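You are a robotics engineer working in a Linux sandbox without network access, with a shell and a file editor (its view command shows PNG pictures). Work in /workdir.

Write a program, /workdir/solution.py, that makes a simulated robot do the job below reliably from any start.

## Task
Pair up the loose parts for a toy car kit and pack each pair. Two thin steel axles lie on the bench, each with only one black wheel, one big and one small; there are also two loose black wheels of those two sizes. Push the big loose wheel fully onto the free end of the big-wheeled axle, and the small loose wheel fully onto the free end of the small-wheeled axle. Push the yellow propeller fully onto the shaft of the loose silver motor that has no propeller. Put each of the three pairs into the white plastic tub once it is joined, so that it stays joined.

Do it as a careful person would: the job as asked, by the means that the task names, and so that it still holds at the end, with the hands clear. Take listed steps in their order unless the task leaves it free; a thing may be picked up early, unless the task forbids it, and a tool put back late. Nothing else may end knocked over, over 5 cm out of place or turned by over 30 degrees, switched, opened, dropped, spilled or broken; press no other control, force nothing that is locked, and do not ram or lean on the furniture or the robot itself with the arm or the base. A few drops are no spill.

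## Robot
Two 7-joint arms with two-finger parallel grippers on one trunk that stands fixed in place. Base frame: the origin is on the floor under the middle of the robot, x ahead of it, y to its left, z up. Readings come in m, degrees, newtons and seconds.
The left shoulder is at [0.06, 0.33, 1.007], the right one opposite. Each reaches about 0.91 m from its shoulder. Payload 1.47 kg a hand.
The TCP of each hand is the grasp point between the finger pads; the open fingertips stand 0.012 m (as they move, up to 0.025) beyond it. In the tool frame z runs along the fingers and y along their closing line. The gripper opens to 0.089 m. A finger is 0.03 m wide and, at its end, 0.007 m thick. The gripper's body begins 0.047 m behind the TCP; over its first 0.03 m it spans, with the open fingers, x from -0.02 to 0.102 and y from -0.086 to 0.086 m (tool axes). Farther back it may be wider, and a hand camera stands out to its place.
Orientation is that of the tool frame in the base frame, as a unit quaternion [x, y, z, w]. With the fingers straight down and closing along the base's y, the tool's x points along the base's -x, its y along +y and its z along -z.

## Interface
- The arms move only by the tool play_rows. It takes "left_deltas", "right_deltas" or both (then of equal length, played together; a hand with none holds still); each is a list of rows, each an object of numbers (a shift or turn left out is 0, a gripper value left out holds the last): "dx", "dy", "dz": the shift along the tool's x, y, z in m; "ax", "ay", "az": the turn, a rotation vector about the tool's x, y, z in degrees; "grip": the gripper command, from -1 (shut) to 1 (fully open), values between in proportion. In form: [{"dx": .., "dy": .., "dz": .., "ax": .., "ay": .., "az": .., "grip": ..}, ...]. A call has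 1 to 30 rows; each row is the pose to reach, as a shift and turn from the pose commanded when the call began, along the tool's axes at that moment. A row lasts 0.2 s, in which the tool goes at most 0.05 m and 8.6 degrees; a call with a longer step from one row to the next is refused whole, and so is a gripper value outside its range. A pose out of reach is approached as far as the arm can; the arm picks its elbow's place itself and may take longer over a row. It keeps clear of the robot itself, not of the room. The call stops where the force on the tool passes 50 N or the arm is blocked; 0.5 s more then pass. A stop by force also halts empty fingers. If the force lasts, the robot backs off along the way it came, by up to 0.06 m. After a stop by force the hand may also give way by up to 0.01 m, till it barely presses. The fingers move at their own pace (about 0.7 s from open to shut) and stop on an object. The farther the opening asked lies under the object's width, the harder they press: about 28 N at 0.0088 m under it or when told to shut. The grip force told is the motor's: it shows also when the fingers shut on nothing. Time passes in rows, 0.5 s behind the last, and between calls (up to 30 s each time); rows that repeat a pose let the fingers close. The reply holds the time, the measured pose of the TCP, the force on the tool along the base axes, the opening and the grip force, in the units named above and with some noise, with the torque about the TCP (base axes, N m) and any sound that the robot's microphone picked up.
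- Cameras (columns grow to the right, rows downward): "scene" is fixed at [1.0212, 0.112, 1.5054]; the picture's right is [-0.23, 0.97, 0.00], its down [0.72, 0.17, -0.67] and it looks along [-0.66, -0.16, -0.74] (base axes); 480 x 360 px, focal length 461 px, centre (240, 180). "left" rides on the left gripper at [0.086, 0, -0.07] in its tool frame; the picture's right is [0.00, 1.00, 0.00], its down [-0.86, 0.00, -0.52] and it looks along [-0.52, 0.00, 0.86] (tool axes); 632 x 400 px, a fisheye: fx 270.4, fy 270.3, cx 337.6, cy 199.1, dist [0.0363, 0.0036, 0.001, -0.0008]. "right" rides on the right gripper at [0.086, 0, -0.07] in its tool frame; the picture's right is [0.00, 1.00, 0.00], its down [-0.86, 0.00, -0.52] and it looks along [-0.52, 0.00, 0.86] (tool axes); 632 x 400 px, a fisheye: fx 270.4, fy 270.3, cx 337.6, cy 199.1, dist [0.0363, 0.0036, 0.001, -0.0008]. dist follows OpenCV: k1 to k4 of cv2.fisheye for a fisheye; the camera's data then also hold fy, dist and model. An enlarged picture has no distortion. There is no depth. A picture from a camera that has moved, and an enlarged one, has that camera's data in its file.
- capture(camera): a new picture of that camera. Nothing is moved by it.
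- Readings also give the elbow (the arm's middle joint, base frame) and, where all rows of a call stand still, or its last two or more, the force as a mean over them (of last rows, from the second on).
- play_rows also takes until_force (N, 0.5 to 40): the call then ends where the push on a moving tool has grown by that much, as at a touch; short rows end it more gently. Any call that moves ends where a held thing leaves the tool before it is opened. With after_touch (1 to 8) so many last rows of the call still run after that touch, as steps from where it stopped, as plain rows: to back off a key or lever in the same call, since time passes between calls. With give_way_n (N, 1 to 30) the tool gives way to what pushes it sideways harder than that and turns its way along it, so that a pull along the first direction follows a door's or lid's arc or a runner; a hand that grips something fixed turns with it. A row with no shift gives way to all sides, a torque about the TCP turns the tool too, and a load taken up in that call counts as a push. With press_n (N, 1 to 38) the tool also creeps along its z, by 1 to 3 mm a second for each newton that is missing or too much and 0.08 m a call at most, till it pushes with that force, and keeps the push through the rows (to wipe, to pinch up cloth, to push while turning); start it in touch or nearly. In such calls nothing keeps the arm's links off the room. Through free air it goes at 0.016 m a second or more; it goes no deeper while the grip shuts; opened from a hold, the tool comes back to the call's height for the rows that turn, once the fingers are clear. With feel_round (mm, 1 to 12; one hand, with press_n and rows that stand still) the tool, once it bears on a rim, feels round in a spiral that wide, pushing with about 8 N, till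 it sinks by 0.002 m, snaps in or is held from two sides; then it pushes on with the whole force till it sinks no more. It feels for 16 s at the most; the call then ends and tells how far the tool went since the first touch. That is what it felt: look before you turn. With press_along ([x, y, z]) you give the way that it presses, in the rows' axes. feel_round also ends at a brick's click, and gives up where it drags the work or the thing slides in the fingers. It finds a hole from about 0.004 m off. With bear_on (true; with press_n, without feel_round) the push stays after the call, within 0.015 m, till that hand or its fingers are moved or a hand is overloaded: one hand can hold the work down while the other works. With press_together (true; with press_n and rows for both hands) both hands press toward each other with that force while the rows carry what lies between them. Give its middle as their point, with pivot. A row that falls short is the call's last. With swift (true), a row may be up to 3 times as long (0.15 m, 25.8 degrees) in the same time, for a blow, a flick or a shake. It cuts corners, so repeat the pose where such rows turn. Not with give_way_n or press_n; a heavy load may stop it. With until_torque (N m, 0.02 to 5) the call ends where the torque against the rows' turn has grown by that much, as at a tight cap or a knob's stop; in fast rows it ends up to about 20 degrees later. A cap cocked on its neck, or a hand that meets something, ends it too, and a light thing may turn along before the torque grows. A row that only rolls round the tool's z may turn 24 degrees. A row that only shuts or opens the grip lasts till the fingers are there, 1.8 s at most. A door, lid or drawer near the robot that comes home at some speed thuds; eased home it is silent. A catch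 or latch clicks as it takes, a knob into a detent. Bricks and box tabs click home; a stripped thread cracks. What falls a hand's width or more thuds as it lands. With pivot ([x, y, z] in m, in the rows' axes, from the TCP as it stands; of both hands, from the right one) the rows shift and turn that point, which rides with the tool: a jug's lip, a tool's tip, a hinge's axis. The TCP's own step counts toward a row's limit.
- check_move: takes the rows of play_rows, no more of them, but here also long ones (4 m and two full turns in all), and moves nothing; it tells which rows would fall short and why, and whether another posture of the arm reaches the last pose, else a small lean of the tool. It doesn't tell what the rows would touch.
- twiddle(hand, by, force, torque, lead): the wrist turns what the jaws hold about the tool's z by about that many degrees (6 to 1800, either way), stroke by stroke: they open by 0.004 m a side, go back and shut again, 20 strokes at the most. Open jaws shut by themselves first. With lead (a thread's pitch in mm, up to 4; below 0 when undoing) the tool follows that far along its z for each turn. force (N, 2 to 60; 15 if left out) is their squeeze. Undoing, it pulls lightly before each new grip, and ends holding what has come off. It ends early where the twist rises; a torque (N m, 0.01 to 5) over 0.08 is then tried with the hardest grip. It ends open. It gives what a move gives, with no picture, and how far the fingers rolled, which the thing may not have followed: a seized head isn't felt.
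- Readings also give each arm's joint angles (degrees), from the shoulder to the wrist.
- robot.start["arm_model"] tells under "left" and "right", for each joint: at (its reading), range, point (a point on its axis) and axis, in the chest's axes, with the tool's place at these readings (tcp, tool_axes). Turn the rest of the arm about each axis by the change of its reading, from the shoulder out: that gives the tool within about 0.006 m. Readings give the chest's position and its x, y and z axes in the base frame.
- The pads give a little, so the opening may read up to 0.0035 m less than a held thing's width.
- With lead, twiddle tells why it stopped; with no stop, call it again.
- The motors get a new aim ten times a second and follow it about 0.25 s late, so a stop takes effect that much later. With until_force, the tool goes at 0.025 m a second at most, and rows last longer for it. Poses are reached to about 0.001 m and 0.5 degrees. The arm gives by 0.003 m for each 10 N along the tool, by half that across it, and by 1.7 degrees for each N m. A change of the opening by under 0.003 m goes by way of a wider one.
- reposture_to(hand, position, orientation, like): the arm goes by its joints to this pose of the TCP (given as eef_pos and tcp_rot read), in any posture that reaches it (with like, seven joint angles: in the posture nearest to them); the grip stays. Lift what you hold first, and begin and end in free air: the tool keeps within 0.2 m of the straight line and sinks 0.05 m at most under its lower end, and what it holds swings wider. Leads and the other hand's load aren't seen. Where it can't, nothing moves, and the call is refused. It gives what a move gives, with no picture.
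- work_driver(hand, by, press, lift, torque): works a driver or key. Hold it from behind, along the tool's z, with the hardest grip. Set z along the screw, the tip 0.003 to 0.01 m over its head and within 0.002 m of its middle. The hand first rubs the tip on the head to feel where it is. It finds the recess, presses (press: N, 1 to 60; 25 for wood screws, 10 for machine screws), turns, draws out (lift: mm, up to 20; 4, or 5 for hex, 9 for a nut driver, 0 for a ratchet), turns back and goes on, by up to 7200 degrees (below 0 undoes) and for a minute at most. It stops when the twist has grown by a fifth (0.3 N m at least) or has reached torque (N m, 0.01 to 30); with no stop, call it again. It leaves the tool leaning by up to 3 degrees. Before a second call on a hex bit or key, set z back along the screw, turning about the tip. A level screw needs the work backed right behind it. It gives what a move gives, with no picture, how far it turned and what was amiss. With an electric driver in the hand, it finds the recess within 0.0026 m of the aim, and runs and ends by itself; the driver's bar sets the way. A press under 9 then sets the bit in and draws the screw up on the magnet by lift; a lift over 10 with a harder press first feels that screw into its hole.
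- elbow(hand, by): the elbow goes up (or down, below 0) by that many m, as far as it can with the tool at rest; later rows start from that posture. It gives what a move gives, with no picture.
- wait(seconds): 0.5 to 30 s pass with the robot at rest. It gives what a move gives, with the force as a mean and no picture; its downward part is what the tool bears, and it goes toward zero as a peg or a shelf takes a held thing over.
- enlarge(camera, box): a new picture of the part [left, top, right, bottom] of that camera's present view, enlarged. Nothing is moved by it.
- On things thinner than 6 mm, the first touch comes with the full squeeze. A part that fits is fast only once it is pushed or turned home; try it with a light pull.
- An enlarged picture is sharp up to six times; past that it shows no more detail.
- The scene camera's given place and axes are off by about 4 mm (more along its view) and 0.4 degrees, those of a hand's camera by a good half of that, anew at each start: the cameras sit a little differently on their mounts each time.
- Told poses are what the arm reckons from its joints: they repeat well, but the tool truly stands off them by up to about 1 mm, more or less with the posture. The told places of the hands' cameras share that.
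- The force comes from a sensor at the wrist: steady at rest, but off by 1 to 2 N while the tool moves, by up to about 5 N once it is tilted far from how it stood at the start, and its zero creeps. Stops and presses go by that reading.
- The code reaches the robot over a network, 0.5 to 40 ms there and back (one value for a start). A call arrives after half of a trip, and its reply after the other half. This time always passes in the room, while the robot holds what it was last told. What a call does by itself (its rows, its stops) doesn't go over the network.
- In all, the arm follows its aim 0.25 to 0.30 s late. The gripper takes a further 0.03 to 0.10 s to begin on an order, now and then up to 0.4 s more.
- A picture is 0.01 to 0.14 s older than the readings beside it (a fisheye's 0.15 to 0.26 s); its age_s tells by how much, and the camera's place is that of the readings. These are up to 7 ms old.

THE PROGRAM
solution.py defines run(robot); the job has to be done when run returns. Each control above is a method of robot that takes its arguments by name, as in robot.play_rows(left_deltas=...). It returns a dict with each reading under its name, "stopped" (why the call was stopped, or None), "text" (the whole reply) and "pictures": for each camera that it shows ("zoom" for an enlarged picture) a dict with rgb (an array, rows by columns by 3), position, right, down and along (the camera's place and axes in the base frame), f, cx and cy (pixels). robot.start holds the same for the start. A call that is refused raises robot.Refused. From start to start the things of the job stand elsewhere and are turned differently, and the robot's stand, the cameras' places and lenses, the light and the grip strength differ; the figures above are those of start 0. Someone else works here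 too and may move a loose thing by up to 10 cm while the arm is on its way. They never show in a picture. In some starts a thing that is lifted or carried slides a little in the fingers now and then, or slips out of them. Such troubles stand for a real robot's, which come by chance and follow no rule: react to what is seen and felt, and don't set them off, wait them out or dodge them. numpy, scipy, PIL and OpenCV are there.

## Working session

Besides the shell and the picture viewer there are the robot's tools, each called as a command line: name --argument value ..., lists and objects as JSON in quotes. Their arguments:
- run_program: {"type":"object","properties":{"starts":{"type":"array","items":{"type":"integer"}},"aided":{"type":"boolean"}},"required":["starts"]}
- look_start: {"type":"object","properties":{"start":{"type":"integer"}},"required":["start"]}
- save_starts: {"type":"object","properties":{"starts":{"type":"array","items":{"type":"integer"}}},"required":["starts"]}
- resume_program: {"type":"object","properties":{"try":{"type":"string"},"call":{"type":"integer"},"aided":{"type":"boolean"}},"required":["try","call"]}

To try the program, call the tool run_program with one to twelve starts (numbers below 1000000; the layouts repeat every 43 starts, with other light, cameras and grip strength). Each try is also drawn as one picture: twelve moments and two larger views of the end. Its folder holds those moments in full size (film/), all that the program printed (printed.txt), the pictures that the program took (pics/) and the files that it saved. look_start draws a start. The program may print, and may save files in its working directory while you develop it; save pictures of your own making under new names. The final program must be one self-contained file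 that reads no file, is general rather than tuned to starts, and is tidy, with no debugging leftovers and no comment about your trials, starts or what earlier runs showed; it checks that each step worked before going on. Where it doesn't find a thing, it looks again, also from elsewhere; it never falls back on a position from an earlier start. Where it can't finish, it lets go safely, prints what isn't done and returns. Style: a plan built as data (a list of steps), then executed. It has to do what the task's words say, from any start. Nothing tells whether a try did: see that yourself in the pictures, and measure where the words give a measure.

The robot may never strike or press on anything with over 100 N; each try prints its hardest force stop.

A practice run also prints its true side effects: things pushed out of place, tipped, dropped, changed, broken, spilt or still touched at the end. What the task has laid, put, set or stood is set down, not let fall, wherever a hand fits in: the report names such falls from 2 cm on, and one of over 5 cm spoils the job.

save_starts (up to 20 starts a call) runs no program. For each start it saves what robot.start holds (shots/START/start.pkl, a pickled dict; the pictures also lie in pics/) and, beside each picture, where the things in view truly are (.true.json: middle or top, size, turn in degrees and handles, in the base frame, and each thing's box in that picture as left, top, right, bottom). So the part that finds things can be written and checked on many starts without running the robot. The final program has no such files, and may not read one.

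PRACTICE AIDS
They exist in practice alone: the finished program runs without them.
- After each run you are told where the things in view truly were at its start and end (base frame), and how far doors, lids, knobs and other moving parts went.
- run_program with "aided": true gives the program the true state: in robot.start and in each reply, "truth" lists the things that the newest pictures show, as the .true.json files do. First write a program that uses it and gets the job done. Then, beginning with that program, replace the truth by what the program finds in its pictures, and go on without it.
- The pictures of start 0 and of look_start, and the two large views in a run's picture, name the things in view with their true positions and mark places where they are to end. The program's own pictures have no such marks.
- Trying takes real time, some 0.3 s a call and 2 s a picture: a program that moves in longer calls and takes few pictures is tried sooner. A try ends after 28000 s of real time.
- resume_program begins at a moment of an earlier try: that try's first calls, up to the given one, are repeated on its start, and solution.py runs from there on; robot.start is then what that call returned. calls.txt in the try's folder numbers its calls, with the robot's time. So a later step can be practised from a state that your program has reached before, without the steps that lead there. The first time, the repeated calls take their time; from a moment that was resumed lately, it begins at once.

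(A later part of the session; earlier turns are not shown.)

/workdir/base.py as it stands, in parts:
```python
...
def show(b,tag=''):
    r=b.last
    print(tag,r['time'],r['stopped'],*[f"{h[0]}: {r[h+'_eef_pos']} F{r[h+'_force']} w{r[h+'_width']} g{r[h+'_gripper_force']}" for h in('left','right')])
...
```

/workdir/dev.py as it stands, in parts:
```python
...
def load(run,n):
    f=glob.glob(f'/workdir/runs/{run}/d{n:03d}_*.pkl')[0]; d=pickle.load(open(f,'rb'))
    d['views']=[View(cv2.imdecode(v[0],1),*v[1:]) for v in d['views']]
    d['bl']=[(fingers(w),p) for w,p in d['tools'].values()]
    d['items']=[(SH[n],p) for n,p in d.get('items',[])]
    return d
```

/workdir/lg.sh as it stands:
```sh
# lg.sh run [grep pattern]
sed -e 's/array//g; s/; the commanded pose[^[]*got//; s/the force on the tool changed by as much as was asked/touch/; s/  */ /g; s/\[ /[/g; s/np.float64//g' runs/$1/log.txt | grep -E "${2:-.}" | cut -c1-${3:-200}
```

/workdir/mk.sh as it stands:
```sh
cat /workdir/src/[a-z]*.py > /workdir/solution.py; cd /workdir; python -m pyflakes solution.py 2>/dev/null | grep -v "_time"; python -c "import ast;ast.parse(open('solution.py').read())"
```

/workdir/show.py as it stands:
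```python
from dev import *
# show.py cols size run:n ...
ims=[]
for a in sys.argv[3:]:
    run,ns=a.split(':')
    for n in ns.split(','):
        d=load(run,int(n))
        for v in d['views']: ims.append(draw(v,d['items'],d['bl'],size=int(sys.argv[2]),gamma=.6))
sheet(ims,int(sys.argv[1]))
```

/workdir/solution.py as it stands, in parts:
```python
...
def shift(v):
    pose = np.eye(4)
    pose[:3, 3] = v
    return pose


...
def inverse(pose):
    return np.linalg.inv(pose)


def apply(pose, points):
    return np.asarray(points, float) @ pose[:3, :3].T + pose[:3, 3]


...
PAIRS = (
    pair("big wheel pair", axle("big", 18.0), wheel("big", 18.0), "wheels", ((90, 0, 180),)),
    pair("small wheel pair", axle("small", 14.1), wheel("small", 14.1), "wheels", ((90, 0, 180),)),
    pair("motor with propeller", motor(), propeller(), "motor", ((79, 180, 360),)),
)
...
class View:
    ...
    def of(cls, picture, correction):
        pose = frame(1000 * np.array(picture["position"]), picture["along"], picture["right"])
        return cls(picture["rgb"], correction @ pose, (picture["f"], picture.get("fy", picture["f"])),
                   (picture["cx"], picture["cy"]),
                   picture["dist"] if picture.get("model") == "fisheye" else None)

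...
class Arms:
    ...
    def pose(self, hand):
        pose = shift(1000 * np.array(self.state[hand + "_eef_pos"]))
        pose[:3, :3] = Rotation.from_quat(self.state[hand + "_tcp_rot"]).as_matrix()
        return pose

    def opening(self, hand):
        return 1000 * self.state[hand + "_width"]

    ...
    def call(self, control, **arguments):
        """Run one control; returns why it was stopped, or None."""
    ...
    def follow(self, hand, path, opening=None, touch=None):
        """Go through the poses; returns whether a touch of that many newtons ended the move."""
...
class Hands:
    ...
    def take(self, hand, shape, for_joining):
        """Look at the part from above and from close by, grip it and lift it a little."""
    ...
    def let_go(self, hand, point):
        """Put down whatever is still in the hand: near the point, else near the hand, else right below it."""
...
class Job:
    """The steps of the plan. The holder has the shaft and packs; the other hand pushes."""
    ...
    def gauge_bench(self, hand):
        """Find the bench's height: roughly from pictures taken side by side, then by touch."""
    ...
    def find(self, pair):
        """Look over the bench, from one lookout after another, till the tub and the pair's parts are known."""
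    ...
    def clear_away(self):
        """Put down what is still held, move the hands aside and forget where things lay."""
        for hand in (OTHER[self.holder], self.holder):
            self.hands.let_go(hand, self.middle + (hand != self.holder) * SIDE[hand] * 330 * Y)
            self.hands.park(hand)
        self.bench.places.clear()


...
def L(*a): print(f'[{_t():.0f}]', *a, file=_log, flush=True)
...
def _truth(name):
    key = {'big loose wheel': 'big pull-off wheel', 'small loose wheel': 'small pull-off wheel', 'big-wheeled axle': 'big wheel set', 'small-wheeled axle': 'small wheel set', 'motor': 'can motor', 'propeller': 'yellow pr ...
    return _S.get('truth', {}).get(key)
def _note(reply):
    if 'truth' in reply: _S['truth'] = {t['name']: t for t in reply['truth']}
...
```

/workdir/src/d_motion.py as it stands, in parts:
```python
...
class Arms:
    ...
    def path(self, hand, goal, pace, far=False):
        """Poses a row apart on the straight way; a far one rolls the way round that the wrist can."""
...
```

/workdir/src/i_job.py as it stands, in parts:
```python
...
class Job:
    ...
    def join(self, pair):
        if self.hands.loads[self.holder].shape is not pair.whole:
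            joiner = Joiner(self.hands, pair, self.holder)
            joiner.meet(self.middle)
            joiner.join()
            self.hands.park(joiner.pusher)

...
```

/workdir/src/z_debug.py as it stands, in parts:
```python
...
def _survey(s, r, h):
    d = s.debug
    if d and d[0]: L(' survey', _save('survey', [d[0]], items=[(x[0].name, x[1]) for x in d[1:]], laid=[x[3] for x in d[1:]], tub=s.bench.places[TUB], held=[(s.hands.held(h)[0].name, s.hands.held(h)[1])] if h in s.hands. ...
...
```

```bash
cd /workdir && sh mk.sh && cat > tmp/x_hold.py <<'E'

def run(robot):
    job = Job(robot); arms = job.arms
    job.gauge_bench("left")
    def report(tag, name):
        r = robot.capture(camera="left"); _note(r); t = _truth(name)
        pos = t and apply(inverse(arms.pose("left")), 1000 * np.array(t.get("position") or t.get("middle") or t.get("at")))
        L('HOLD', name[:5], tag, 'w', round(arms.opening("left"), 1), 'F', arms.state["left_gripper_force"], pos)
    for pair, shape in ((PAIRS[2], PAIRS[2].shaft), (PAIRS[2], PAIRS[2].hub), (PAIRS[1], PAIRS[1].hub)):
      for rep in range(3 if shape.kind != 'wheel' else 1):
        try:
            job.find(pair)
            job.hands.take("left", shape, False)
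            if rep == 0: L(str(_truth(shape.name)))
            base = arms.pose("left")
            for k in range(3):
                report('still', shape.name); arms.call("wait", seconds=4)
            for k in range(8):
                arms.follow("left", [shift(d * Z) @ base for d in (12, 24, 36, 24, 12, 0, 12, 24, 36, 24, 12, 0)])
                report('moved', shape.name)
        except Trouble:
            report('lost', shape.name)
        job.hands.let_go("left", arms.pose("left")[:3, 3])
        with contextlib.suppress(Trouble):
            job.clear_away()
E
cat tmp/x_hold.py >> solution.py; python - <<'E'
import json
print(json.load(open('/workdir/shots/18/pics/000_scene.true.json'))[0] if isinstance(json.load(open('/workdir/shots/18/pics/000_scene.true.json')),list) else str(json.load(open('/workdir/shots/18/pics/000_scene.true.json')))[:400])
E
```

```text
{'time_s': 0.0, 'things': [{'name': 'big wheel set', 'centre': [0.648, 0.1, 0.798], 'size': [0.036, 0.036, 0.069], 'yaw': -90.0, 'tilt': 90, 'foot_top_z': [0.78, 0.816], 'box': [261, 258, 281, 290]}, {'name': 'tub for flat batteries', 'centre': [0.696, -0.215, 0.815], 'size': [0.12, 0.09, 0.07], 'yaw': -110.0, 'tilt': 0, 'foot_top_z': [0.78, 0.85], 'box': [95, 200, 162, 269]}, {'name': 'small whee
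```

```bash
cd /workdir && sed -i 's/t.get("position") or t.get("middle") or t.get("at")/t["centre"]/' tmp/x_hold.py && sh mk.sh && cat tmp/x_hold.py >> solution.py
```

```text
(no output)
```

run_program --starts '[21,18,28]' --aided true

```text
start 21: the program ran to its end; ended at 589 s after 422 calls; force stops 0; side effects: none; picture: runs/025_start21/film.png
truly, at the start (base frame, m): big wheel set middle [0.598, 0.1, 0.798], turned -90.0 degrees; tub for flat batteries middle [0.597, -0.253, 0.815], turned -164.0 degrees; small wheel set middle [0.647, -0.1, 0.794], turned -90.0 degrees; can motor middle [0.637, 0.22, 0.794], turned -90.0 degrees; big pull-off wheel middle [0.54, -0.02, 0.785], turned -90.0 degrees; small pull-off wheel middle [0.54, 0.2, 0.785], turned -90.0 degrees
truly, at the end (base frame, m): big wheel set middle [0.598, 0.1, 0.798], turned -90.0 degrees; tub for flat batteries middle [0.597, -0.253, 0.815], turned -164.0 degrees; small wheel set middle [0.647, -0.1, 0.794], turned -90.0 degrees; can motor middle [0.647, 0.215, 0.794], turned -90.0 degrees; small pull-off wheel middle [0.535, 0.197, 0.785], turned -88.0 degrees; kitchen scale tare button middle [0.779, -0.29, 0.799], slid to -0.0 (shut 0.0, open 0.002); big pull-off wheel middle [0.54, -0.02, 0.785], turned -90.0 degrees
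truly, parts that move: front car wheels turns from 0 (shut) to 360 (open) degrees: -0.1 at the start, -0.1 to -0.1 on the way, -0.1 at the end; rear car wheels turns from 0 (shut) to 360 (open) degrees: -0.1 at the start, -0.1 to -0.1 on the way, -0.1 at the end; pink car propeller turns from 0 (shut) to 360 (open) degrees: -0 at the start, -0 to -0 on the way, -0 at the end; red switch rocker turns from -12 (shut) to 12 (open) degrees: -12 at the start, -12 to -12 on the way, -12 at the end; battery test key slides from 0 (shut) to 3 (open) mm: -0 at the start, -0 to -0 on the way, -0 at the end; tester needle turns from 0 (shut) to 80 (open) degrees: 0 at the start, 0 to 0 on the way, 0 at the end; kitchen scale tare button slides from 0 (shut) to 2 (open) mm: -0 at the start, -0 to -0 on the way, -0 at the end

start 18: the program ran to its end; ended at 625 s after 429 calls; force stops 0; side effects: none; picture: runs/025_start18/film.png
truly, at the start (base frame, m): big wheel set middle [0.648, 0.1, 0.798], turned -90.0 degrees; tub for flat batteries middle [0.696, -0.215, 0.815], turned -110.0 degrees; small wheel set middle [0.698, -0.1, 0.794], turned -90.0 degrees; can motor middle [0.687, 0.22, 0.794], turned -90.0 degrees; small pull-off wheel middle [0.59, 0.2, 0.785], turned -90.0 degrees; big pull-off wheel middle [0.59, -0.02, 0.785], turned -90.0 degrees
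truly, at the end (base frame, m): big wheel set middle [0.648, 0.1, 0.798], turned -90.0 degrees; tub for flat batteries middle [0.696, -0.215, 0.815], turned -110.0 degrees; small wheel set middle [0.698, -0.1, 0.794], turned -90.0 degrees; can motor middle [0.684, 0.214, 0.794], turned -87.0 degrees; small pull-off wheel middle [0.59, 0.196, 0.785], turned -90.0 degrees
truly, parts that move: front car wheels turns from 0 (shut) to 360 (open) degrees: -0.1 at the start, -0.1 to -0.1 on the way, -0.1 at the end; rear car wheels turns from 0 (shut) to 360 (open) degrees: -0.1 at the start, -0.1 to -0.1 on the way, -0.1 at the end; pink car propeller turns from 0 (shut) to 360 (open) degrees: -0 at the start, -0 to -0 on the way, -0 at the end; battery test key slides from 0 (shut) to 3 (open) mm: -0 at the start, -0 to -0 on the way, -0 at the end; red switch rocker turns from -12 (shut) to 12 (open) degrees: -12 at the start, -12 to -12 on the way, -12 at the end; kitchen scale tare button slides from 0 (shut) to 2 (open) mm: -0 at the start, -0 to -0 on the way, -0 at the end

start 28: the program ran to its end; ended at 531 s after 387 calls; force stops 0; side effects: none; picture: runs/025_start28/film.png
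truly, at the start (base frame, m): big wheel set middle [0.548, 0.1, 0.798], turned -90.0 degrees; tub for flat batteries middle [0.498, -0.277, 0.815], turned -85.0 degrees; small wheel set middle [0.597, -0.1, 0.794], turned -90.0 degrees; can motor middle [0.587, 0.22, 0.794], turned -90.0 degrees; big pull-off wheel middle [0.49, -0.02, 0.785], turned -90.0 degrees; small pull-off wheel middle [0.49, 0.2, 0.785], turned -90.0 degrees; yellow propeller middle [0.632, 0.005, 0.785], turned -90.0 degrees; kitchen scale tare button middle [0.729, -0.29, 0.799], slid to -0.0 (shut 0.0, open 0.002)
truly, at the end (base frame, m): big wheel set middle [0.548, 0.1, 0.798], turned -90.0 degrees; tub for flat batteries middle [0.498, -0.277, 0.815], turned -85.0 degrees; small wheel set middle [0.597, -0.1, 0.794], turned -90.0 degrees; can motor middle [0.649, 0.285, 0.794], turned -98.0 degrees; small pull-off wheel middle [0.484, 0.196, 0.785], turned -92.0 degrees; kitchen scale tare button middle [0.729, -0.29, 0.799], slid to -0.0 (shut 0.0, open 0.002); big pull-off wheel middle [0.49, -0.02, 0.785], turned -90.0 degrees
truly, parts that move: kitchen scale tare button slides from 0 (shut) to 2 (open) mm: -0 at the start, -0 to -0 on the way, -0 at the end; battery test key slides from 0 (shut) to 3 (open) mm: -0 at the start, -0 to -0 on the way, -0 at the end; pink car propeller turns from 0 (shut) to 360 (open) degrees: -0 at the start, -0 to -0 on the way, -0 at the end; front car wheels turns from 0 (shut) to 360 (open) degrees: -0.1 at the start, -0.1 to -0.1 on the way, -0.1 at the end; rear car wheels turns from 0 (shut) to 360 (open) degrees: -0.1 at the start, -0.1 to -0.1 on the way, -0.1 at the end; red switch rocker turns from -12 (shut) to 12 (open)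 degrees: -12 at the start, -12 to -12 on the way, -12 at the end; tester needle turns from 0 (shut) to 80 (open) degrees: 0 at the start, 0 to 0 on the way, 0 at the end; wired switch rocker turns from -12 (shut) to 12 (open) degrees: -12 at the start, -12 to -12 on the way, -12 at the end
```

```bash
cd /workdir && for s in 21 18 28; do echo == $s; sh lg.sh 025_start$s 'HOLD|call' 70 | sed 's/HOLD //' | paste - - ; done
```

```text
== 21
[58] motor still w 27.1 F 21.4 [-5.31 -0.92 14.63]	[63] motor still w 27.1 F 21.4 [-5.31 -0.92 14.43]
[68] motor still w 27.1 F 20.5 [-5.31 -0.92 14.43]	[75] motor moved w 27.1 F 21.1 [-4.93 -0.82 16.29]
[78] motor moved w 27.1 F 21.1 [-4.94 -0.79 15.95]	[81] motor moved w 27.1 F 20.5 [-5.07 -0.82 15.94]
[84] motor moved w 27.1 F 21.1 [-4.67 -0.32 16.21]	[87] motor moved w 27.1 F 21.1 [-5.26 -0.79 16.74]
[90] motor moved w 27.1 F 21.2 [-4.8 -0.92 16.72]	[93] motor moved w 27.1 F 20.4 [-5.33 -0.69 16.66]
[96] motor moved w 27.1 F 20.7 [-5.03 -1.02 16.39]	[137] motor still w 27.1 F 20.7 [-4.43 -0.37 13.89]
[142] motor still w 27.1 F 20.8 [-4.53 -0.37 14.59]	[146] motor still w 27.1 F 20.7 [-4.53 -0.37 14.59]
[154] motor moved w 27.1 F 20.9 [-4.33 -0.57 14.69]	[156] motor moved w 27.1 F 21.0 [-4.74 -1.37 14.49]
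[159] motor moved w 27.1 F 20.9 [-5.14 -1.27 13.99]	[162] motor moved w 27.1 F 20.7 [-4.73 -1.07 13.79]
[165] motor moved w 27.1 F 20.6 [-4.43 -0.47 14.29]	[168] motor moved w 27.1 F 20.9 [-5.03 -0.97 13.79]
[171] motor moved w 27.1 F 21.3 [-4.63 -0.57 14.99]	[174] motor moved w 27.1 F 20.6 [-4.24 -1.07 14.89]
[216] motor still w 27.1 F 20.6 [-5.3 -0.75 14.4 ]	[220] motor still w 27.1 F 20.9 [-5.6 -0.85 14.4 ]
[225] motor still w 27.1 F 21.0 [-5.6 -0.85 14.4 ]	[232] motor moved w 27.1 F 20.8 [-5.53 -0.95 14.69]
[235] motor moved w 27.1 F 21.0 [-5.3 -0.75 14.2 ]	[238] motor moved w 27.1 F 20.9 [-5. -0.65 14.5 ]
[241] motor moved w 27.1 F 20.4 [-5.5 -0.65 14.1 ]	[244] motor moved w 27.1 F 20.6 [-5.2 -0.55 13.8 ]
[247] motor moved w 27.1 F 21.3 [-5.3 -1.15 14.2 ]	[250] motor moved w 27.1 F 21.1 [-5.4 -0.85 14.2 ]
[253] motor moved w 27.1 F 21.0 [-5.5 -0.55 14.6 ]	[298] prope still w 61.6 F 20.7 [9.68 -4.01 16.98]
[302] prope still w 61.6 F 21.1 [9.61 -4.3 17.28]	[307] prope still w 61.6 F 19.8 [9.61 -4.3 17.28]
[314] prope moved w 61.6 F 20.8 [9.33 -4.03 17.1 ]	[317] prope moved w 61.6 F 20.6 [9.61 -4.3 17.68]
[320] prope moved w 61.6 F 21.0 [9.53 -4.6 16.78]	[323] prope moved w 61.6 F 20.1 [9.38 -3.83 17.7 ]
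[326] prope moved w 61.6 F 21.1 [9.44 -4.15 17.68]	[329] prope moved w 61.6 F 21.2 [9.92 -4.28 17.28]
[332] prope moved w 61.6 F 20.9 [9.75 -4.54 16.98]	[335] prope moved w 61.6 F 21.5 [9.79 -4.66 17. ]
[380] prope still w 61.6 F 21.5 [11.02 -5.1 16.95]	[385] prope still w 61.6 F 21.3 [10.34 -4.03 17.66]
[389] prope still w 61.6 F 21.0 [10.34 -4.03 17.76]	[397] prope moved w 61.6 F 21.5 [10.81 -4.48 17.29]
[400] prope moved w 61.6 F 21.0 [11. -4.11 17.69]	[403] prope moved w 60.5 F 19.8 [7.98 -3.12 16.51]
[406] prope moved w 60.5 F 18.5 [8.19 -2.98 16.33]	[408] call play_rows stopped in row 11 (left hand): the held thing lef
[408] prope lost w 0.0 F 17.5 [14.43 -4.6 67.35]	[449] prope still w 60.7 F 20.1 [-6.51 -4.68 17.54]
[454] prope still w 60.7 F 20.7 [-5.62 -4.49 17.53]	[458] prope still w 60.7 F 20.6 [-5.62 -4.49 17.53]
[466] prope moved w 60.7 F 20.5 [-6.19 -5.35 17.03]	[469] prope moved w 60.7 F 19.9 [-6.12 -4.91 17.63]
[472] prope moved w 60.7 F 20.2 [-6.6 -5.07 17.13]	[475] prope moved w 60.7 F 20.9 [-6.38 -4.61 17.76]
[478] prope moved w 60.5 F 19.9 [-4.55 -4.91 16.31]	[481] prope moved w 60.5 F 20.3 [-4.86 -5.19 17.34]
[484] prope moved w 60.5 F 19.5 [-4.61 -5.01 16.74]	[487] prope moved w 60.5 F 20.2 [-5.21 -5.13 16.73]
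[538] small still w 28.8 F 20.7 [-2.1 -0.71 20.7 ]	[543] small still w 28.8 F 20.9 [-2.2 -0.71 21.6 ]
[547] small still w 28.8 F 21.0 [-2.2 -0.71 21.6 ]	[555] small moved w 28.8 F 21.0 [-2.52 -1.08 21.71]
[558] small moved w 28.8 F 21.4 [-2.69 -1.11 21.69]	[560] small moved w 28.8 F 20.7 [-2.56 -0.72 21.71]
[564] small moved w 28.8 F 20.8 [-2.89 -1.11 21.89]	[566] small moved w 28.8 F 21.2 [-2.23 -0.61 21.42]
[569] small moved w 28.8 F 20.7 [-2.87 -0.53 17.09]	[572] small moved w 28.8 F 20.9 [-2.67 -0.36 17.61]
[575] small moved w 28.8 F 20.3 [-2.87 -0.63 16.79]	
== 18
[63] motor still w 27.3 F 26.3 [-4.14 -0.75 13.22]	[68] motor still w 27.3 F 26.9 [-4.14 -0.76 13.02]
[72] motor still w 27.3 F 26.6 [-4.14 -0.76 13.02]	[80] motor moved w 27.3 F 26.9 [-3.65 -0.25 13.12]
[83] motor moved w 27.3 F 27.1 [-3.74 -0.45 13.82]	[86] motor moved w 27.3 F 26.8 [-3.55 -0.15 13.32]
[89] motor moved w 27.3 F 26.5 [-3.71 -0.55 13.83]	[93] motor moved w 27.3 F 26.6 [-4.15 -0.05 13.42]
[96] motor moved w 27.3 F 26.6 [-3.48 0.25 13.11]	[99] motor moved w 27.3 F 26.3 [-4.17 -0.65 13.61]
[102] motor moved w 27.3 F 26.3 [-3.47 0.06 14.01]	[147] motor still w 27.3 F 26.0 [-2.6 -0.06 13.8 ]
[152] motor still w 27.3 F 26.9 [-3.5 0.01 13.3 ]	[156] motor still w 27.3 F 26.7 [-3.5 0.01 13.3 ]
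[164] motor moved w 27.3 F 26.9 [-2.56 -0.34 14.2 ]	[167] motor moved w 27.3 F 26.5 [-3.01 0.18 14.1 ]
[170] motor moved w 27.3 F 27.1 [-3.04 0.17 14.29]	[173] motor moved w 27.3 F 27.0 [-2.63 -0.41 13.31]
[176] motor moved w 27.3 F 26.5 [-3.6 -0.04 13.4 ]	[179] motor moved w 27.3 F 26.7 [-3.21 -0.4 14.4 ]
[182] motor moved w 27.3 F 27.1 [-2.99 0.34 13.81]	[185] motor moved w 27.3 F 26.8 [-3.29 0.08 13.58]
[230] motor still w 27.3 F 26.7 [-3.62 -0.21 13.99]	[234] motor still w 27.3 F 26.9 [-3.62 -0.21 14.59]
[239] motor still w 27.3 F 27.1 [-3.62 -0.21 14.59]	[247] motor moved w 27.3 F 26.6 [-3.45 -0.3 14.79]
[250] motor moved w 27.3 F 26.6 [-3.75 -0.11 14.29]	[253] motor moved w 27.3 F 26.3 [-3.95 -0.6 14.01]
[256] motor moved w 27.3 F 26.5 [-3.26 -0.02 13.69]	[259] motor moved w 27.3 F 27.0 [-3.11 -0.15 14.82]
[262] motor moved w 27.3 F 26.8 [-3. -0.33 13.88]	[265] motor moved w 27.3 F 26.9 [-2.95 -0.21 14.69]
[268] motor moved w 27.3 F 26.4 [-2.97 -0.19 14.21]	[315] prope still w 61.6 F 26.8 [3.07 -3.51 20.68]
[320] prope still w 61.6 F 26.2 [3.25 -3.53 20.31]	[324] prope still w 61.6 F 26.6 [3.25 -3.53 20.31]
[332] prope moved w 61.6 F 26.6 [2.86 -3.77 20.65]	[335] prope moved w 61.6 F 26.6 [3.24 -3.91 20.41]
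[338] prope moved w 61.1 F 26.8 [2.7 -2.87 20.86]	[341] prope moved w 61.1 F 26.5 [2.7 -3.63 20.62]
[344] prope moved w 61.1 F 26.6 [2.95 -3.41 21.18]	[347] prope moved w 61.1 F 26.7 [2.75 -3.46 21.04]
[350] prope moved w 61.1 F 26.7 [3.47 -3.09 20.64]	[353] prope moved w 61.1 F 26.5 [2.98 -3.04 21.18]
[402] prope still w 61.6 F 26.7 [4.71 -3.69 18.59]	[406] prope still w 61.6 F 26.5 [5.59 -3.9 18.58]
[411] prope still w 61.6 F 26.7 [5.61 -3.8 18.58]	[418] prope moved w 61.6 F 27.0 [4.67 -3.33 19.24]
[422] prope moved w 61.1 F 26.8 [5.07 -2.87 19.26]	[425] prope moved w 61.1 F 26.3 [5.33 -2.87 18.75]
[428] prope moved w 61.1 F 26.5 [5.03 -3.02 18.93]	[431] prope moved w 61.1 F 26.1 [4.85 -3.7 19.11]
[434] prope moved w 61.1 F 26.6 [5.42 -3.88 18.96]	[437] prope moved w 61.1 F 27.2 [5.22 -3.48 19.05]
[440] prope moved w 61.1 F 26.7 [4.77 -3.68 19.29]	[488] prope still w 61.6 F 26.8 [5.32 -3.44 19.02]
[493] prope still w 61.6 F 26.5 [5.36 -3.44 18.72]	[497] prope still w 61.6 F 26.2 [5.36 -3.44 18.72]
[505] prope moved w 61.6 F 26.3 [5.52 -3.04 19.86]	[508] prope moved w 61.6 F 26.6 [5.98 -3.81 19.12]
[511] prope moved w 61.6 F 26.5 [5.3 -3.33 18.99]	[514] prope moved w 61.6 F 27.1 [5.21 -3.36 19.52]
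[517] prope moved w 61.6 F 27.1 [5.54 -2.94 18.75]	[520] prope moved w 61.6 F 26.6 [4.96 -3.67 18.66]
[523] prope moved w 61.6 F 27.0 [5.41 -3.65 19.44]	[526] prope moved w 61.6 F 26.8 [5.31 -3.66 19.72]
[573] small still w 28.9 F 26.4 [-1.34 -0.47 21.29]	[578] small still w 28.9 F 27.0 [-1.44 -0.47 21.09]
[582] small still w 28.9 F 26.8 [-1.44 -0.47 21.09]	[590] small moved w 28.9 F 26.7 [-1.2 -0.78 20.9 ]
[593] small moved w 28.9 F 26.9 [-0.9 -0.29 21.3 ]	[596] small moved w 28.9 F 26.6 [-0.99 -0.5 21.59]
[599] small moved w 28.9 F 26.6 [-1.7 -0.83 21.1 ]	[602] small moved w 28.9 F 26.5 [-1.64 -0.53 21.19]
[605] small moved w 28.9 F 27.2 [-1.34 -0.62 20.69]	[608] small moved w 28.9 F 26.7 [-1.73 0.2 21.59]
[611] small moved w 28.9 F 26.7 [-1.64 -0.57 21.59]	
== 28
[58] motor lost w 43.2 F 0.0 [61.35 -65.08 44.77]	[97] motor still w 27.2 F 26.1 [-3.43 0.16 14.22]
[101] motor still w 27.2 F 26.4 [-3.41 0.26 14.12]	[106] motor still w 27.2 F 26.2 [-3.41 0.26 14.22]
[113] motor moved w 27.2 F 26.1 [-2.59 -0.34 14.21]	[116] motor moved w 27.2 F 26.2 [-2.63 -0.54 13.41]
[119] motor moved w 27.2 F 26.4 [-2.69 -0.33 14.02]	[122] motor moved w 27.2 F 26.3 [-2.86 -0.1 13.72]
[125] motor moved w 27.2 F 26.3 [-2.79 -0.31 13.52]	[128] motor moved w 27.2 F 26.1 [-2.47 -0.07 14.31]
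[131] motor moved w 27.2 F 26.4 [-3.07 -0.17 14.32]	[134] motor moved w 27.2 F 26.2 [-2.89 -0.3 13.92]
[178] motor still w 27.2 F 25.7 [-3.14 0.22 13.31]	[183] motor still w 27.2 F 26.1 [-3.05 0.21 13.11]
[187] motor still w 27.2 F 26.6 [-3.05 0.21 13.11]	[195] motor moved w 27.2 F 26.5 [-2.64 0.25 13.41]
[198] motor moved w 27.2 F 26.4 [-3.13 -0.38 13.21]	[201] motor moved w 27.2 F 26.6 [-3.61 -0.21 12.61]
[204] motor moved w 27.2 F 26.5 [-3.2 -0.17 13.21]	[207] motor moved w 27.2 F 26.3 [-3.22 0.44 13.41]
[210] motor moved w 27.2 F 26.7 [-2.6 0.25 15.42]	[213] motor moved w 27.2 F 26.3 [-2.68 -0.15 15.41]
[216] motor moved w 27.2 F 26.6 [-2.94 0.19 15.81]	[264] prope still w 61.2 F 26.1 [11.4 -2.93 15.32]
[268] prope still w 61.2 F 26.4 [10.9 -3.74 15.52]	[273] prope still w 61.2 F 26.8 [10.9 -3.74 15.52]
[280] prope moved w 61.2 F 26.3 [11.4 -3.24 15.75]	[283] prope moved w 61.2 F 26.4 [10.62 -2.87 15.73]
[286] prope moved w 61.2 F 26.3 [11.11 -2.86 16.32]	[289] prope moved w 61.2 F 26.3 [10.97 -3.86 16.42]
[292] prope moved w 61.2 F 26.1 [11.25 -3.1 16.32]	[295] prope moved w 61.2 F 26.8 [10.86 -2.91 15.84]
[298] prope moved w 61.2 F 26.0 [10.5 -3.55 15.94]	[301] prope moved w 61.2 F 26.8 [10.35 -3.3 15.64]
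[346] prope still w 61.6 F 26.8 [12.5 -3.44 15.95]	[351] prope still w 61.6 F 26.0 [12.31 -3.4 16.55]
[355] prope still w 61.6 F 26.1 [12.34 -3.3 16.55]	[363] prope moved w 61.6 F 26.0 [12.09 -3.45 16.35]
[366] prope moved w 61.6 F 25.6 [12.48 -3.54 16.25]	[369] prope moved w 61.6 F 26.4 [11.91 -3.89 15.73]
[372] prope moved w 61.6 F 26.4 [12.1 -3.86 16.55]	[374] call play_rows stopped in row 11 (left hand): the held thing lef
[374] prope lost w 0.0 F 22.1 [17.22 -5.62 63.54]	[414] prope still w 61.2 F 18.0 [-4.18 -4.37 15.89]
[419] prope still w 61.2 F 26.3 [-4.45 -3.72 16.29]	[423] prope still w 61.2 F 26.3 [-4.45 -3.72 16.29]
[431] prope moved w 61.2 F 26.3 [-4.05 -3.97 16.22]	[433] call play_rows stopped in row 9 (left hand): the held thing left
[433] prope lost w 0.0 F 21.3 [-4.14 -2.38 39.77]	[481] small still w 28.8 F 27.5 [-0.76 -0.48 20.6 ]
[485] small still w 28.8 F 26.8 [-0.76 -0.38 20.4 ]	[490] small still w 28.8 F 27.1 [-0.76 -0.38 20.4 ]
[497] small moved w 28.8 F 26.6 [-1.02 -0.27 20.1 ]	[500] small moved w 28.8 F 26.6 [-0.78 -0.48 20.5 ]
[503] small moved w 28.8 F 26.6 [-0.39 -0.34 20.8 ]	[506] small moved w 28.8 F 27.1 [-0.98 0.22 20.41]
[509] small moved w 28.8 F 26.7 [-0.77 -0.46 16.5 ]	[512] small moved w 28.8 F 26.2 [-0.47 -0.17 17.2 ]
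[515] small moved w 28.8 F 27.0 [-0.47 -0.77 17.2 ]	[518] small moved w 28.8 F 26.7 [-0.27 -0.17 17.1 ]
```

```bash
cd /workdir && for s in 20 21 23 24 28; do echo == $s; sh lg.sh 024_start$s 'pack|survey' 190 | tail -5; done; python - <<'E'
import glob,os
a=[]
for s,k in ((20,2),(21,1),(23,1),(24,1),(28,1)):
    fs=sorted(glob.glob(f'/workdir/runs/024_start{s}/d*_survey.pkl'))[-k:]
    a.append(f'024_start{s}:'+','.join(str(int(os.path.basename(f)[1:4])) for f in fs))
os.system('cd /workdir; python show.py 3 380 '+' '.join(a))
E
```

```text
== 20
[375] survey d036 | [0.85] n1 [8.2 11.26 21.02] | [0.64] n10 [-4.86 -23.75 18.58]
[389] pack ('plan z', (839.8), 'stop z', (840.4), 'spare', 0.0, 'lean', 5, 'in tub', ([10.32, -0.17, 45.68]))
[391] survey d038 | [0.43] n10 [-5.81 8.18 15.19] | [0.13] n10 [-1.06 -30.72 19.03] | [0.36] n50 [7.91 -5.61 29.42]
[402] survey d040 | [0.64] n10 [5.15 25.13 21.69] | [0.22] n10 [-7.04 -7.17 3.02] | [0.36] n50 [10.76 2.67 44.2 ]
[402] TROUBLE the motor with propeller does not show in the tub ['<module>', 'run', 'carry_out', 'pack', 'check']
== 21
[245] pack ('plan z', (829.2), 'stop z', (829.5), 'spare', 11.1, 'lean', 5, 'in tub', ([4.07, -20.51, 19.74]))
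[248] survey d026 | [0.87] n1 [6.17 17.21 20.92] | [0.81] n1 [5.62 -18.55 18.13]
[753] survey d073 | [0.88] n1 [5.86 17.2 20.9 ] | [0.8] n1 [5.33 -18.78 17.75]
[772] pack ('plan z', (839.0), 'stop z', (838.9), 'spare', 0.0, 'lean', 0, 'in tub', ([5.6 , -5.57, 46.96]))
[775] survey d075 | [0.68] n1 [6.25 24.18 20.57] | [0.73] n1 [5.6 -20.72 18.07] | [0.46] n50 [6.6 -9.07 46.95]
== 23
[270] pack ('plan z', (825.0), 'stop z', (824.1), 'spare', 4.6, 'lean', 0, 'in tub', ([-5.85, -17.55, 16.31]))
[274] survey d026 | [0.64] n10 [-5.57 18.53 21.22] | [0.66] n1 [-8.72 -17.66 17.79]
[452] survey d043 | [0.55] n10 [-5.9 19.36 20.94] | [0.62] n10 [-8.99 -16.16 17.32]
[466] pack ('plan z', (839.0), 'stop z', (839.4), 'spare', 0.0, 'lean', 0, 'in tub', ([-5.33, -4.29, 46.09]))
[470] survey d045 | [0.72] n1 [-5.63 18.11 20.72] | [0.56] n10 [-8.67 -14.19 16.78] | [0.6] n50 [-4. -3.89 30.35]
== 24
[242] pack ('plan z', (841.3), 'stop z', (841.8), 'spare', 0.0, 'lean', 10, 'in tub', ([11.69, -19.91, 28.52]))
[245] survey d026 | [0.87] n1 [4.32 12.25 21.22] | [0.65] n1 [13.91 -20.73 19.22]
[355] survey d035 | [0.9] n1 [4.41 12.17 21.15] | [0.73] n1 [13.92 -21.67 18.55]
[368] pack ('plan z', (840.3), 'stop z', (840.1), 'spare', 0.0, 'lean', 0, 'in tub', ([3.98, 3.79, 46.69]))
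[371] survey d037 | [0.68] n3 [5.91 20.19 20.8 ] | [0.67] n1 [13.12 -23.19 18.53] | [0.51] n50 [3.64 4.67 28.92]
== 28
[257] pack ('plan z', (825.5), 'stop z', (825.3), 'spare', 5.2, 'lean', 0, 'in tub', ([-9.66, -17.52, 17.01]))
[259] survey d026 | [0.82] n1 [-10.1 18.97 20.77] | [0.85] n1 [-10.49 -17.89 18.24]
[525] survey d055 | [0.74] n1 [-9.99 19.28 21.28] | [0.9] n1 [-10.35 -17.81 17.51]
[538] pack ('plan z', (839.2), 'stop z', (839.4), 'spare', 0.0, 'lean', 0, 'in tub', ([-9.37, -4.35, 46.29]))
[541] survey d057 | [0.78] n1 [-9.95 23.78 20.7 ] | [0.56] n10 [-6.66 -24.5 17.22] | [0.5] n50 [-12.41 -4.76 29.77]
```

View /workdir/tmp/m.png

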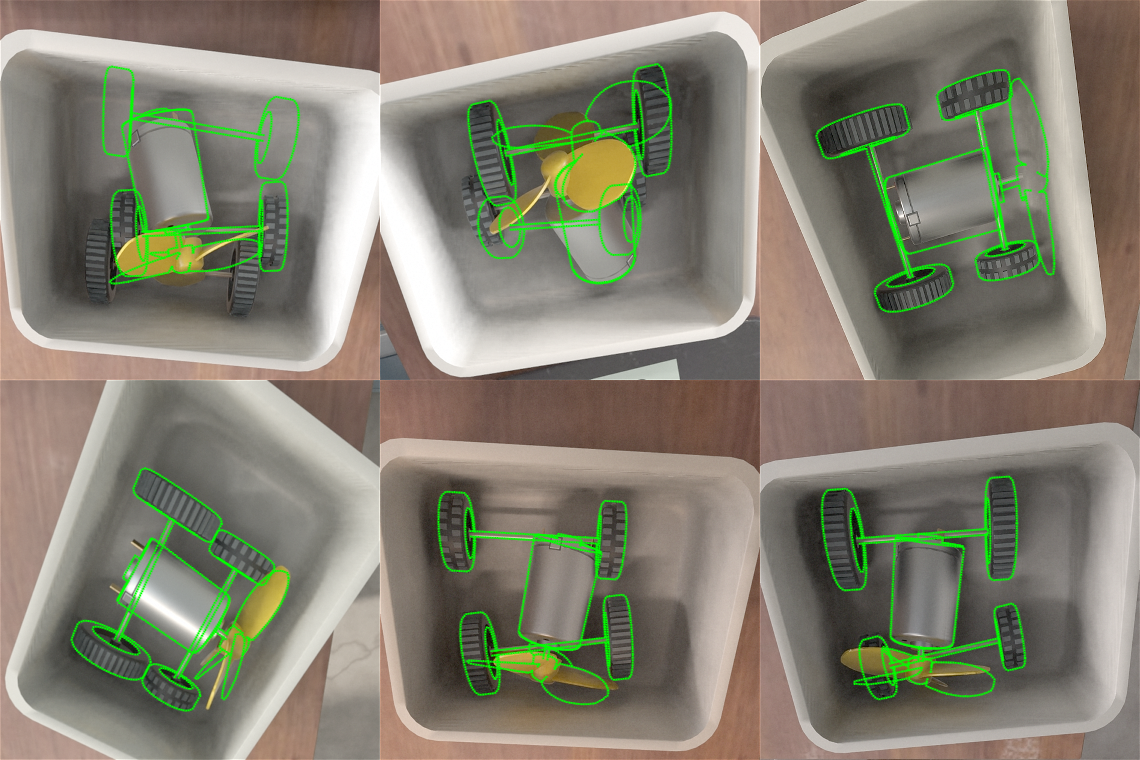

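```bash
cd /workdir && sh lg.sh 024_start21 . 220 | awk -F'[][]' '($2>715) || ($2>324 && $2<384) || ($2>525 && $2<560)' | grep -v TROUBLE; python show.py 4 330 024_start21:34,35,53,70,71,72,73,74
```

```text
[325] meet [579.43 -0.04 843.5 ]
[327] measure d033 hole [-1.31 0.1 27.02] | [0.74 0.78] n1 [-12.62 -0.65 17.38] [-0.01 0. 1. ] | [0.92 0.89] n1 [2.18 0.41 11.11] [-1. -0. 0.03]
[332] probe True [-0.2 0.2 0.67] []
[341] probe True [-0.18 -0.16 -9.75] []
[348] press False [(-0.6, -10.2), (1.1, -8.9), (1.1, -8.2), (1.0, -7.1)] []
[350] measure d034 hole [-2.72 0.1 31.5 ] | [0.73 0.78] n1 [-12.64 -0.75 15.33] [-0.15 -0.03 0.99] | [0.92 0.86] n1 [2.91 0.68 11.04] [-1. -0. 0.04]
[352] measure d035 hole [-0.17 -0.3 26.34] | [0.74 0.78] n1 [-12.32 -0.91 15.12] [-0.16 -0.03 0.99] | [0.95 0.88] n1 [3.33 0.67 11.01] [-1. 0. 0.04]
[357] probe True [0.98 0.17 1.84] []
[365] probe True [0.42 -0.65 -7.07] []
[373] press False [(-1.0, -8.6), (0.4, -7.5), (1.2, -6.2), (1.1, -5.4)] []
[375] measure d036 hole [-1.46 1.54 29.59] | [0.73 0.78] n1 [-11.69 -1.76 14.17] [-0.22 -0.06 0.97] | [0.95 0.88] n1 [3.46 0.33 10.74] [-1. -0. 0.04]
[377] measure d037 hole [-0.62 -1.12 24.7 ] | [0.72 0.79] n1 [-11.56 -1.74 13.93] [-0.22 -0.07 0.97] | [0.95 0.83] n1 [1.71 0.33 11.67] [-1. -0. 0.04]
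[382] call play_rows stopped in row 13 (left hand): the held thing left the tool; the commanded pose is now the measured one None
[526] meet [579.65 -0.12 843.36]
[528] measure d052 hole [-1.91 -0.82 26.81] | [0.72 0.79] n1 [-12.65 0.41 17.39] [-0.01 0. 1. ] | [0.88 0.9 ] n1 [2.83 0.23 11.29] [-1. 0.01 0.02]
[533] probe True [0.18 -0.59 -0.21] []
[541] probe True [-0.22 -0.93 -8.42] []
[547] press False [(-0.8, -9.8), (1.3, -8.4), (0.7, -5.3)] []
[549] measure d053 hole [-0.11 0.65 32.91] | [0.73 0.81] n2 [-10.45 -0.07 10.29] [-0.52 -0.09 0.85] | [0.91 0.9 ] n1 [2.95 0.48 11.42] [-1. 0.01 0.02]
[552] measure d054 hole [-0.49 -0.83 28.41] | [0.71 0.82] n1 [-9.82 0.09 8.67] [-0.51 -0.11 0.85] | [0.94 0.87] n1 [2.93 0.49 12.32] [-1. -0. 0.01]
[554] measure d055 hole [0.14 -0.16 25.81] | [0.67 0.81] n1 [-9.97 0.25 9.12] [-0.5 -0.1 0.86] | [0.95 0.86] n1 [3.52 0.49 12.1 ] [-1. -0. 0.01]
[559] call play_rows stopped in row 15 (left hand): the held thing left the tool; the commanded pose is now the measured one None
[717] meet [580.62 -1.22 843.08]
[720] measure d070 hole [-1.84 0.39 23.77] | [0.71 0.78] n1 [-12.87 -0.37 17.73] [-0. 0.01 1. ] | [0.92 0.89] n1 [2.08 0.63 11.07] [-1. 0.01 0.01]
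[721] measure d071 hole [0.65 -0.23 26.71] | [0.73 0.79] n1 [-12.58 -0.49 17.49] [-0. 0.01 1. ] | [0.91 0.9 ] n1 [2.02 0.67 11.27] [-1. 0. 0.01]
[726] probe True [0.37 -0.59 -0.11] []
[735] probe True [-0.53 2.08 -11.99] []
[740] press True [(-0.3, -12.2), (1.9, -11.9)] []
[753] tub d072 True [596.06 -252.83 780.62] 16.1 [0.87]
[753] survey d073 | [0.88] n1 [5.86 17.2 20.9 ] | [0.8] n1 [5.33 -18.78 17.75]
[772] pack ('plan z', (839.0), 'stop z', (838.9), 'spare', 0.0, 'lean', 0, 'in tub', ([5.6 , -5.57, 46.96]))
[775] tub d074 True [595. -252.46 780.38] 16.1 [0.74]
[775] survey d075 | [0.68] n1 [6.25 24.18 20.57] | [0.73] n1 [5.6 -20.72 18.07] | [0.46] n50 [6.6 -9.07 46.95]
```

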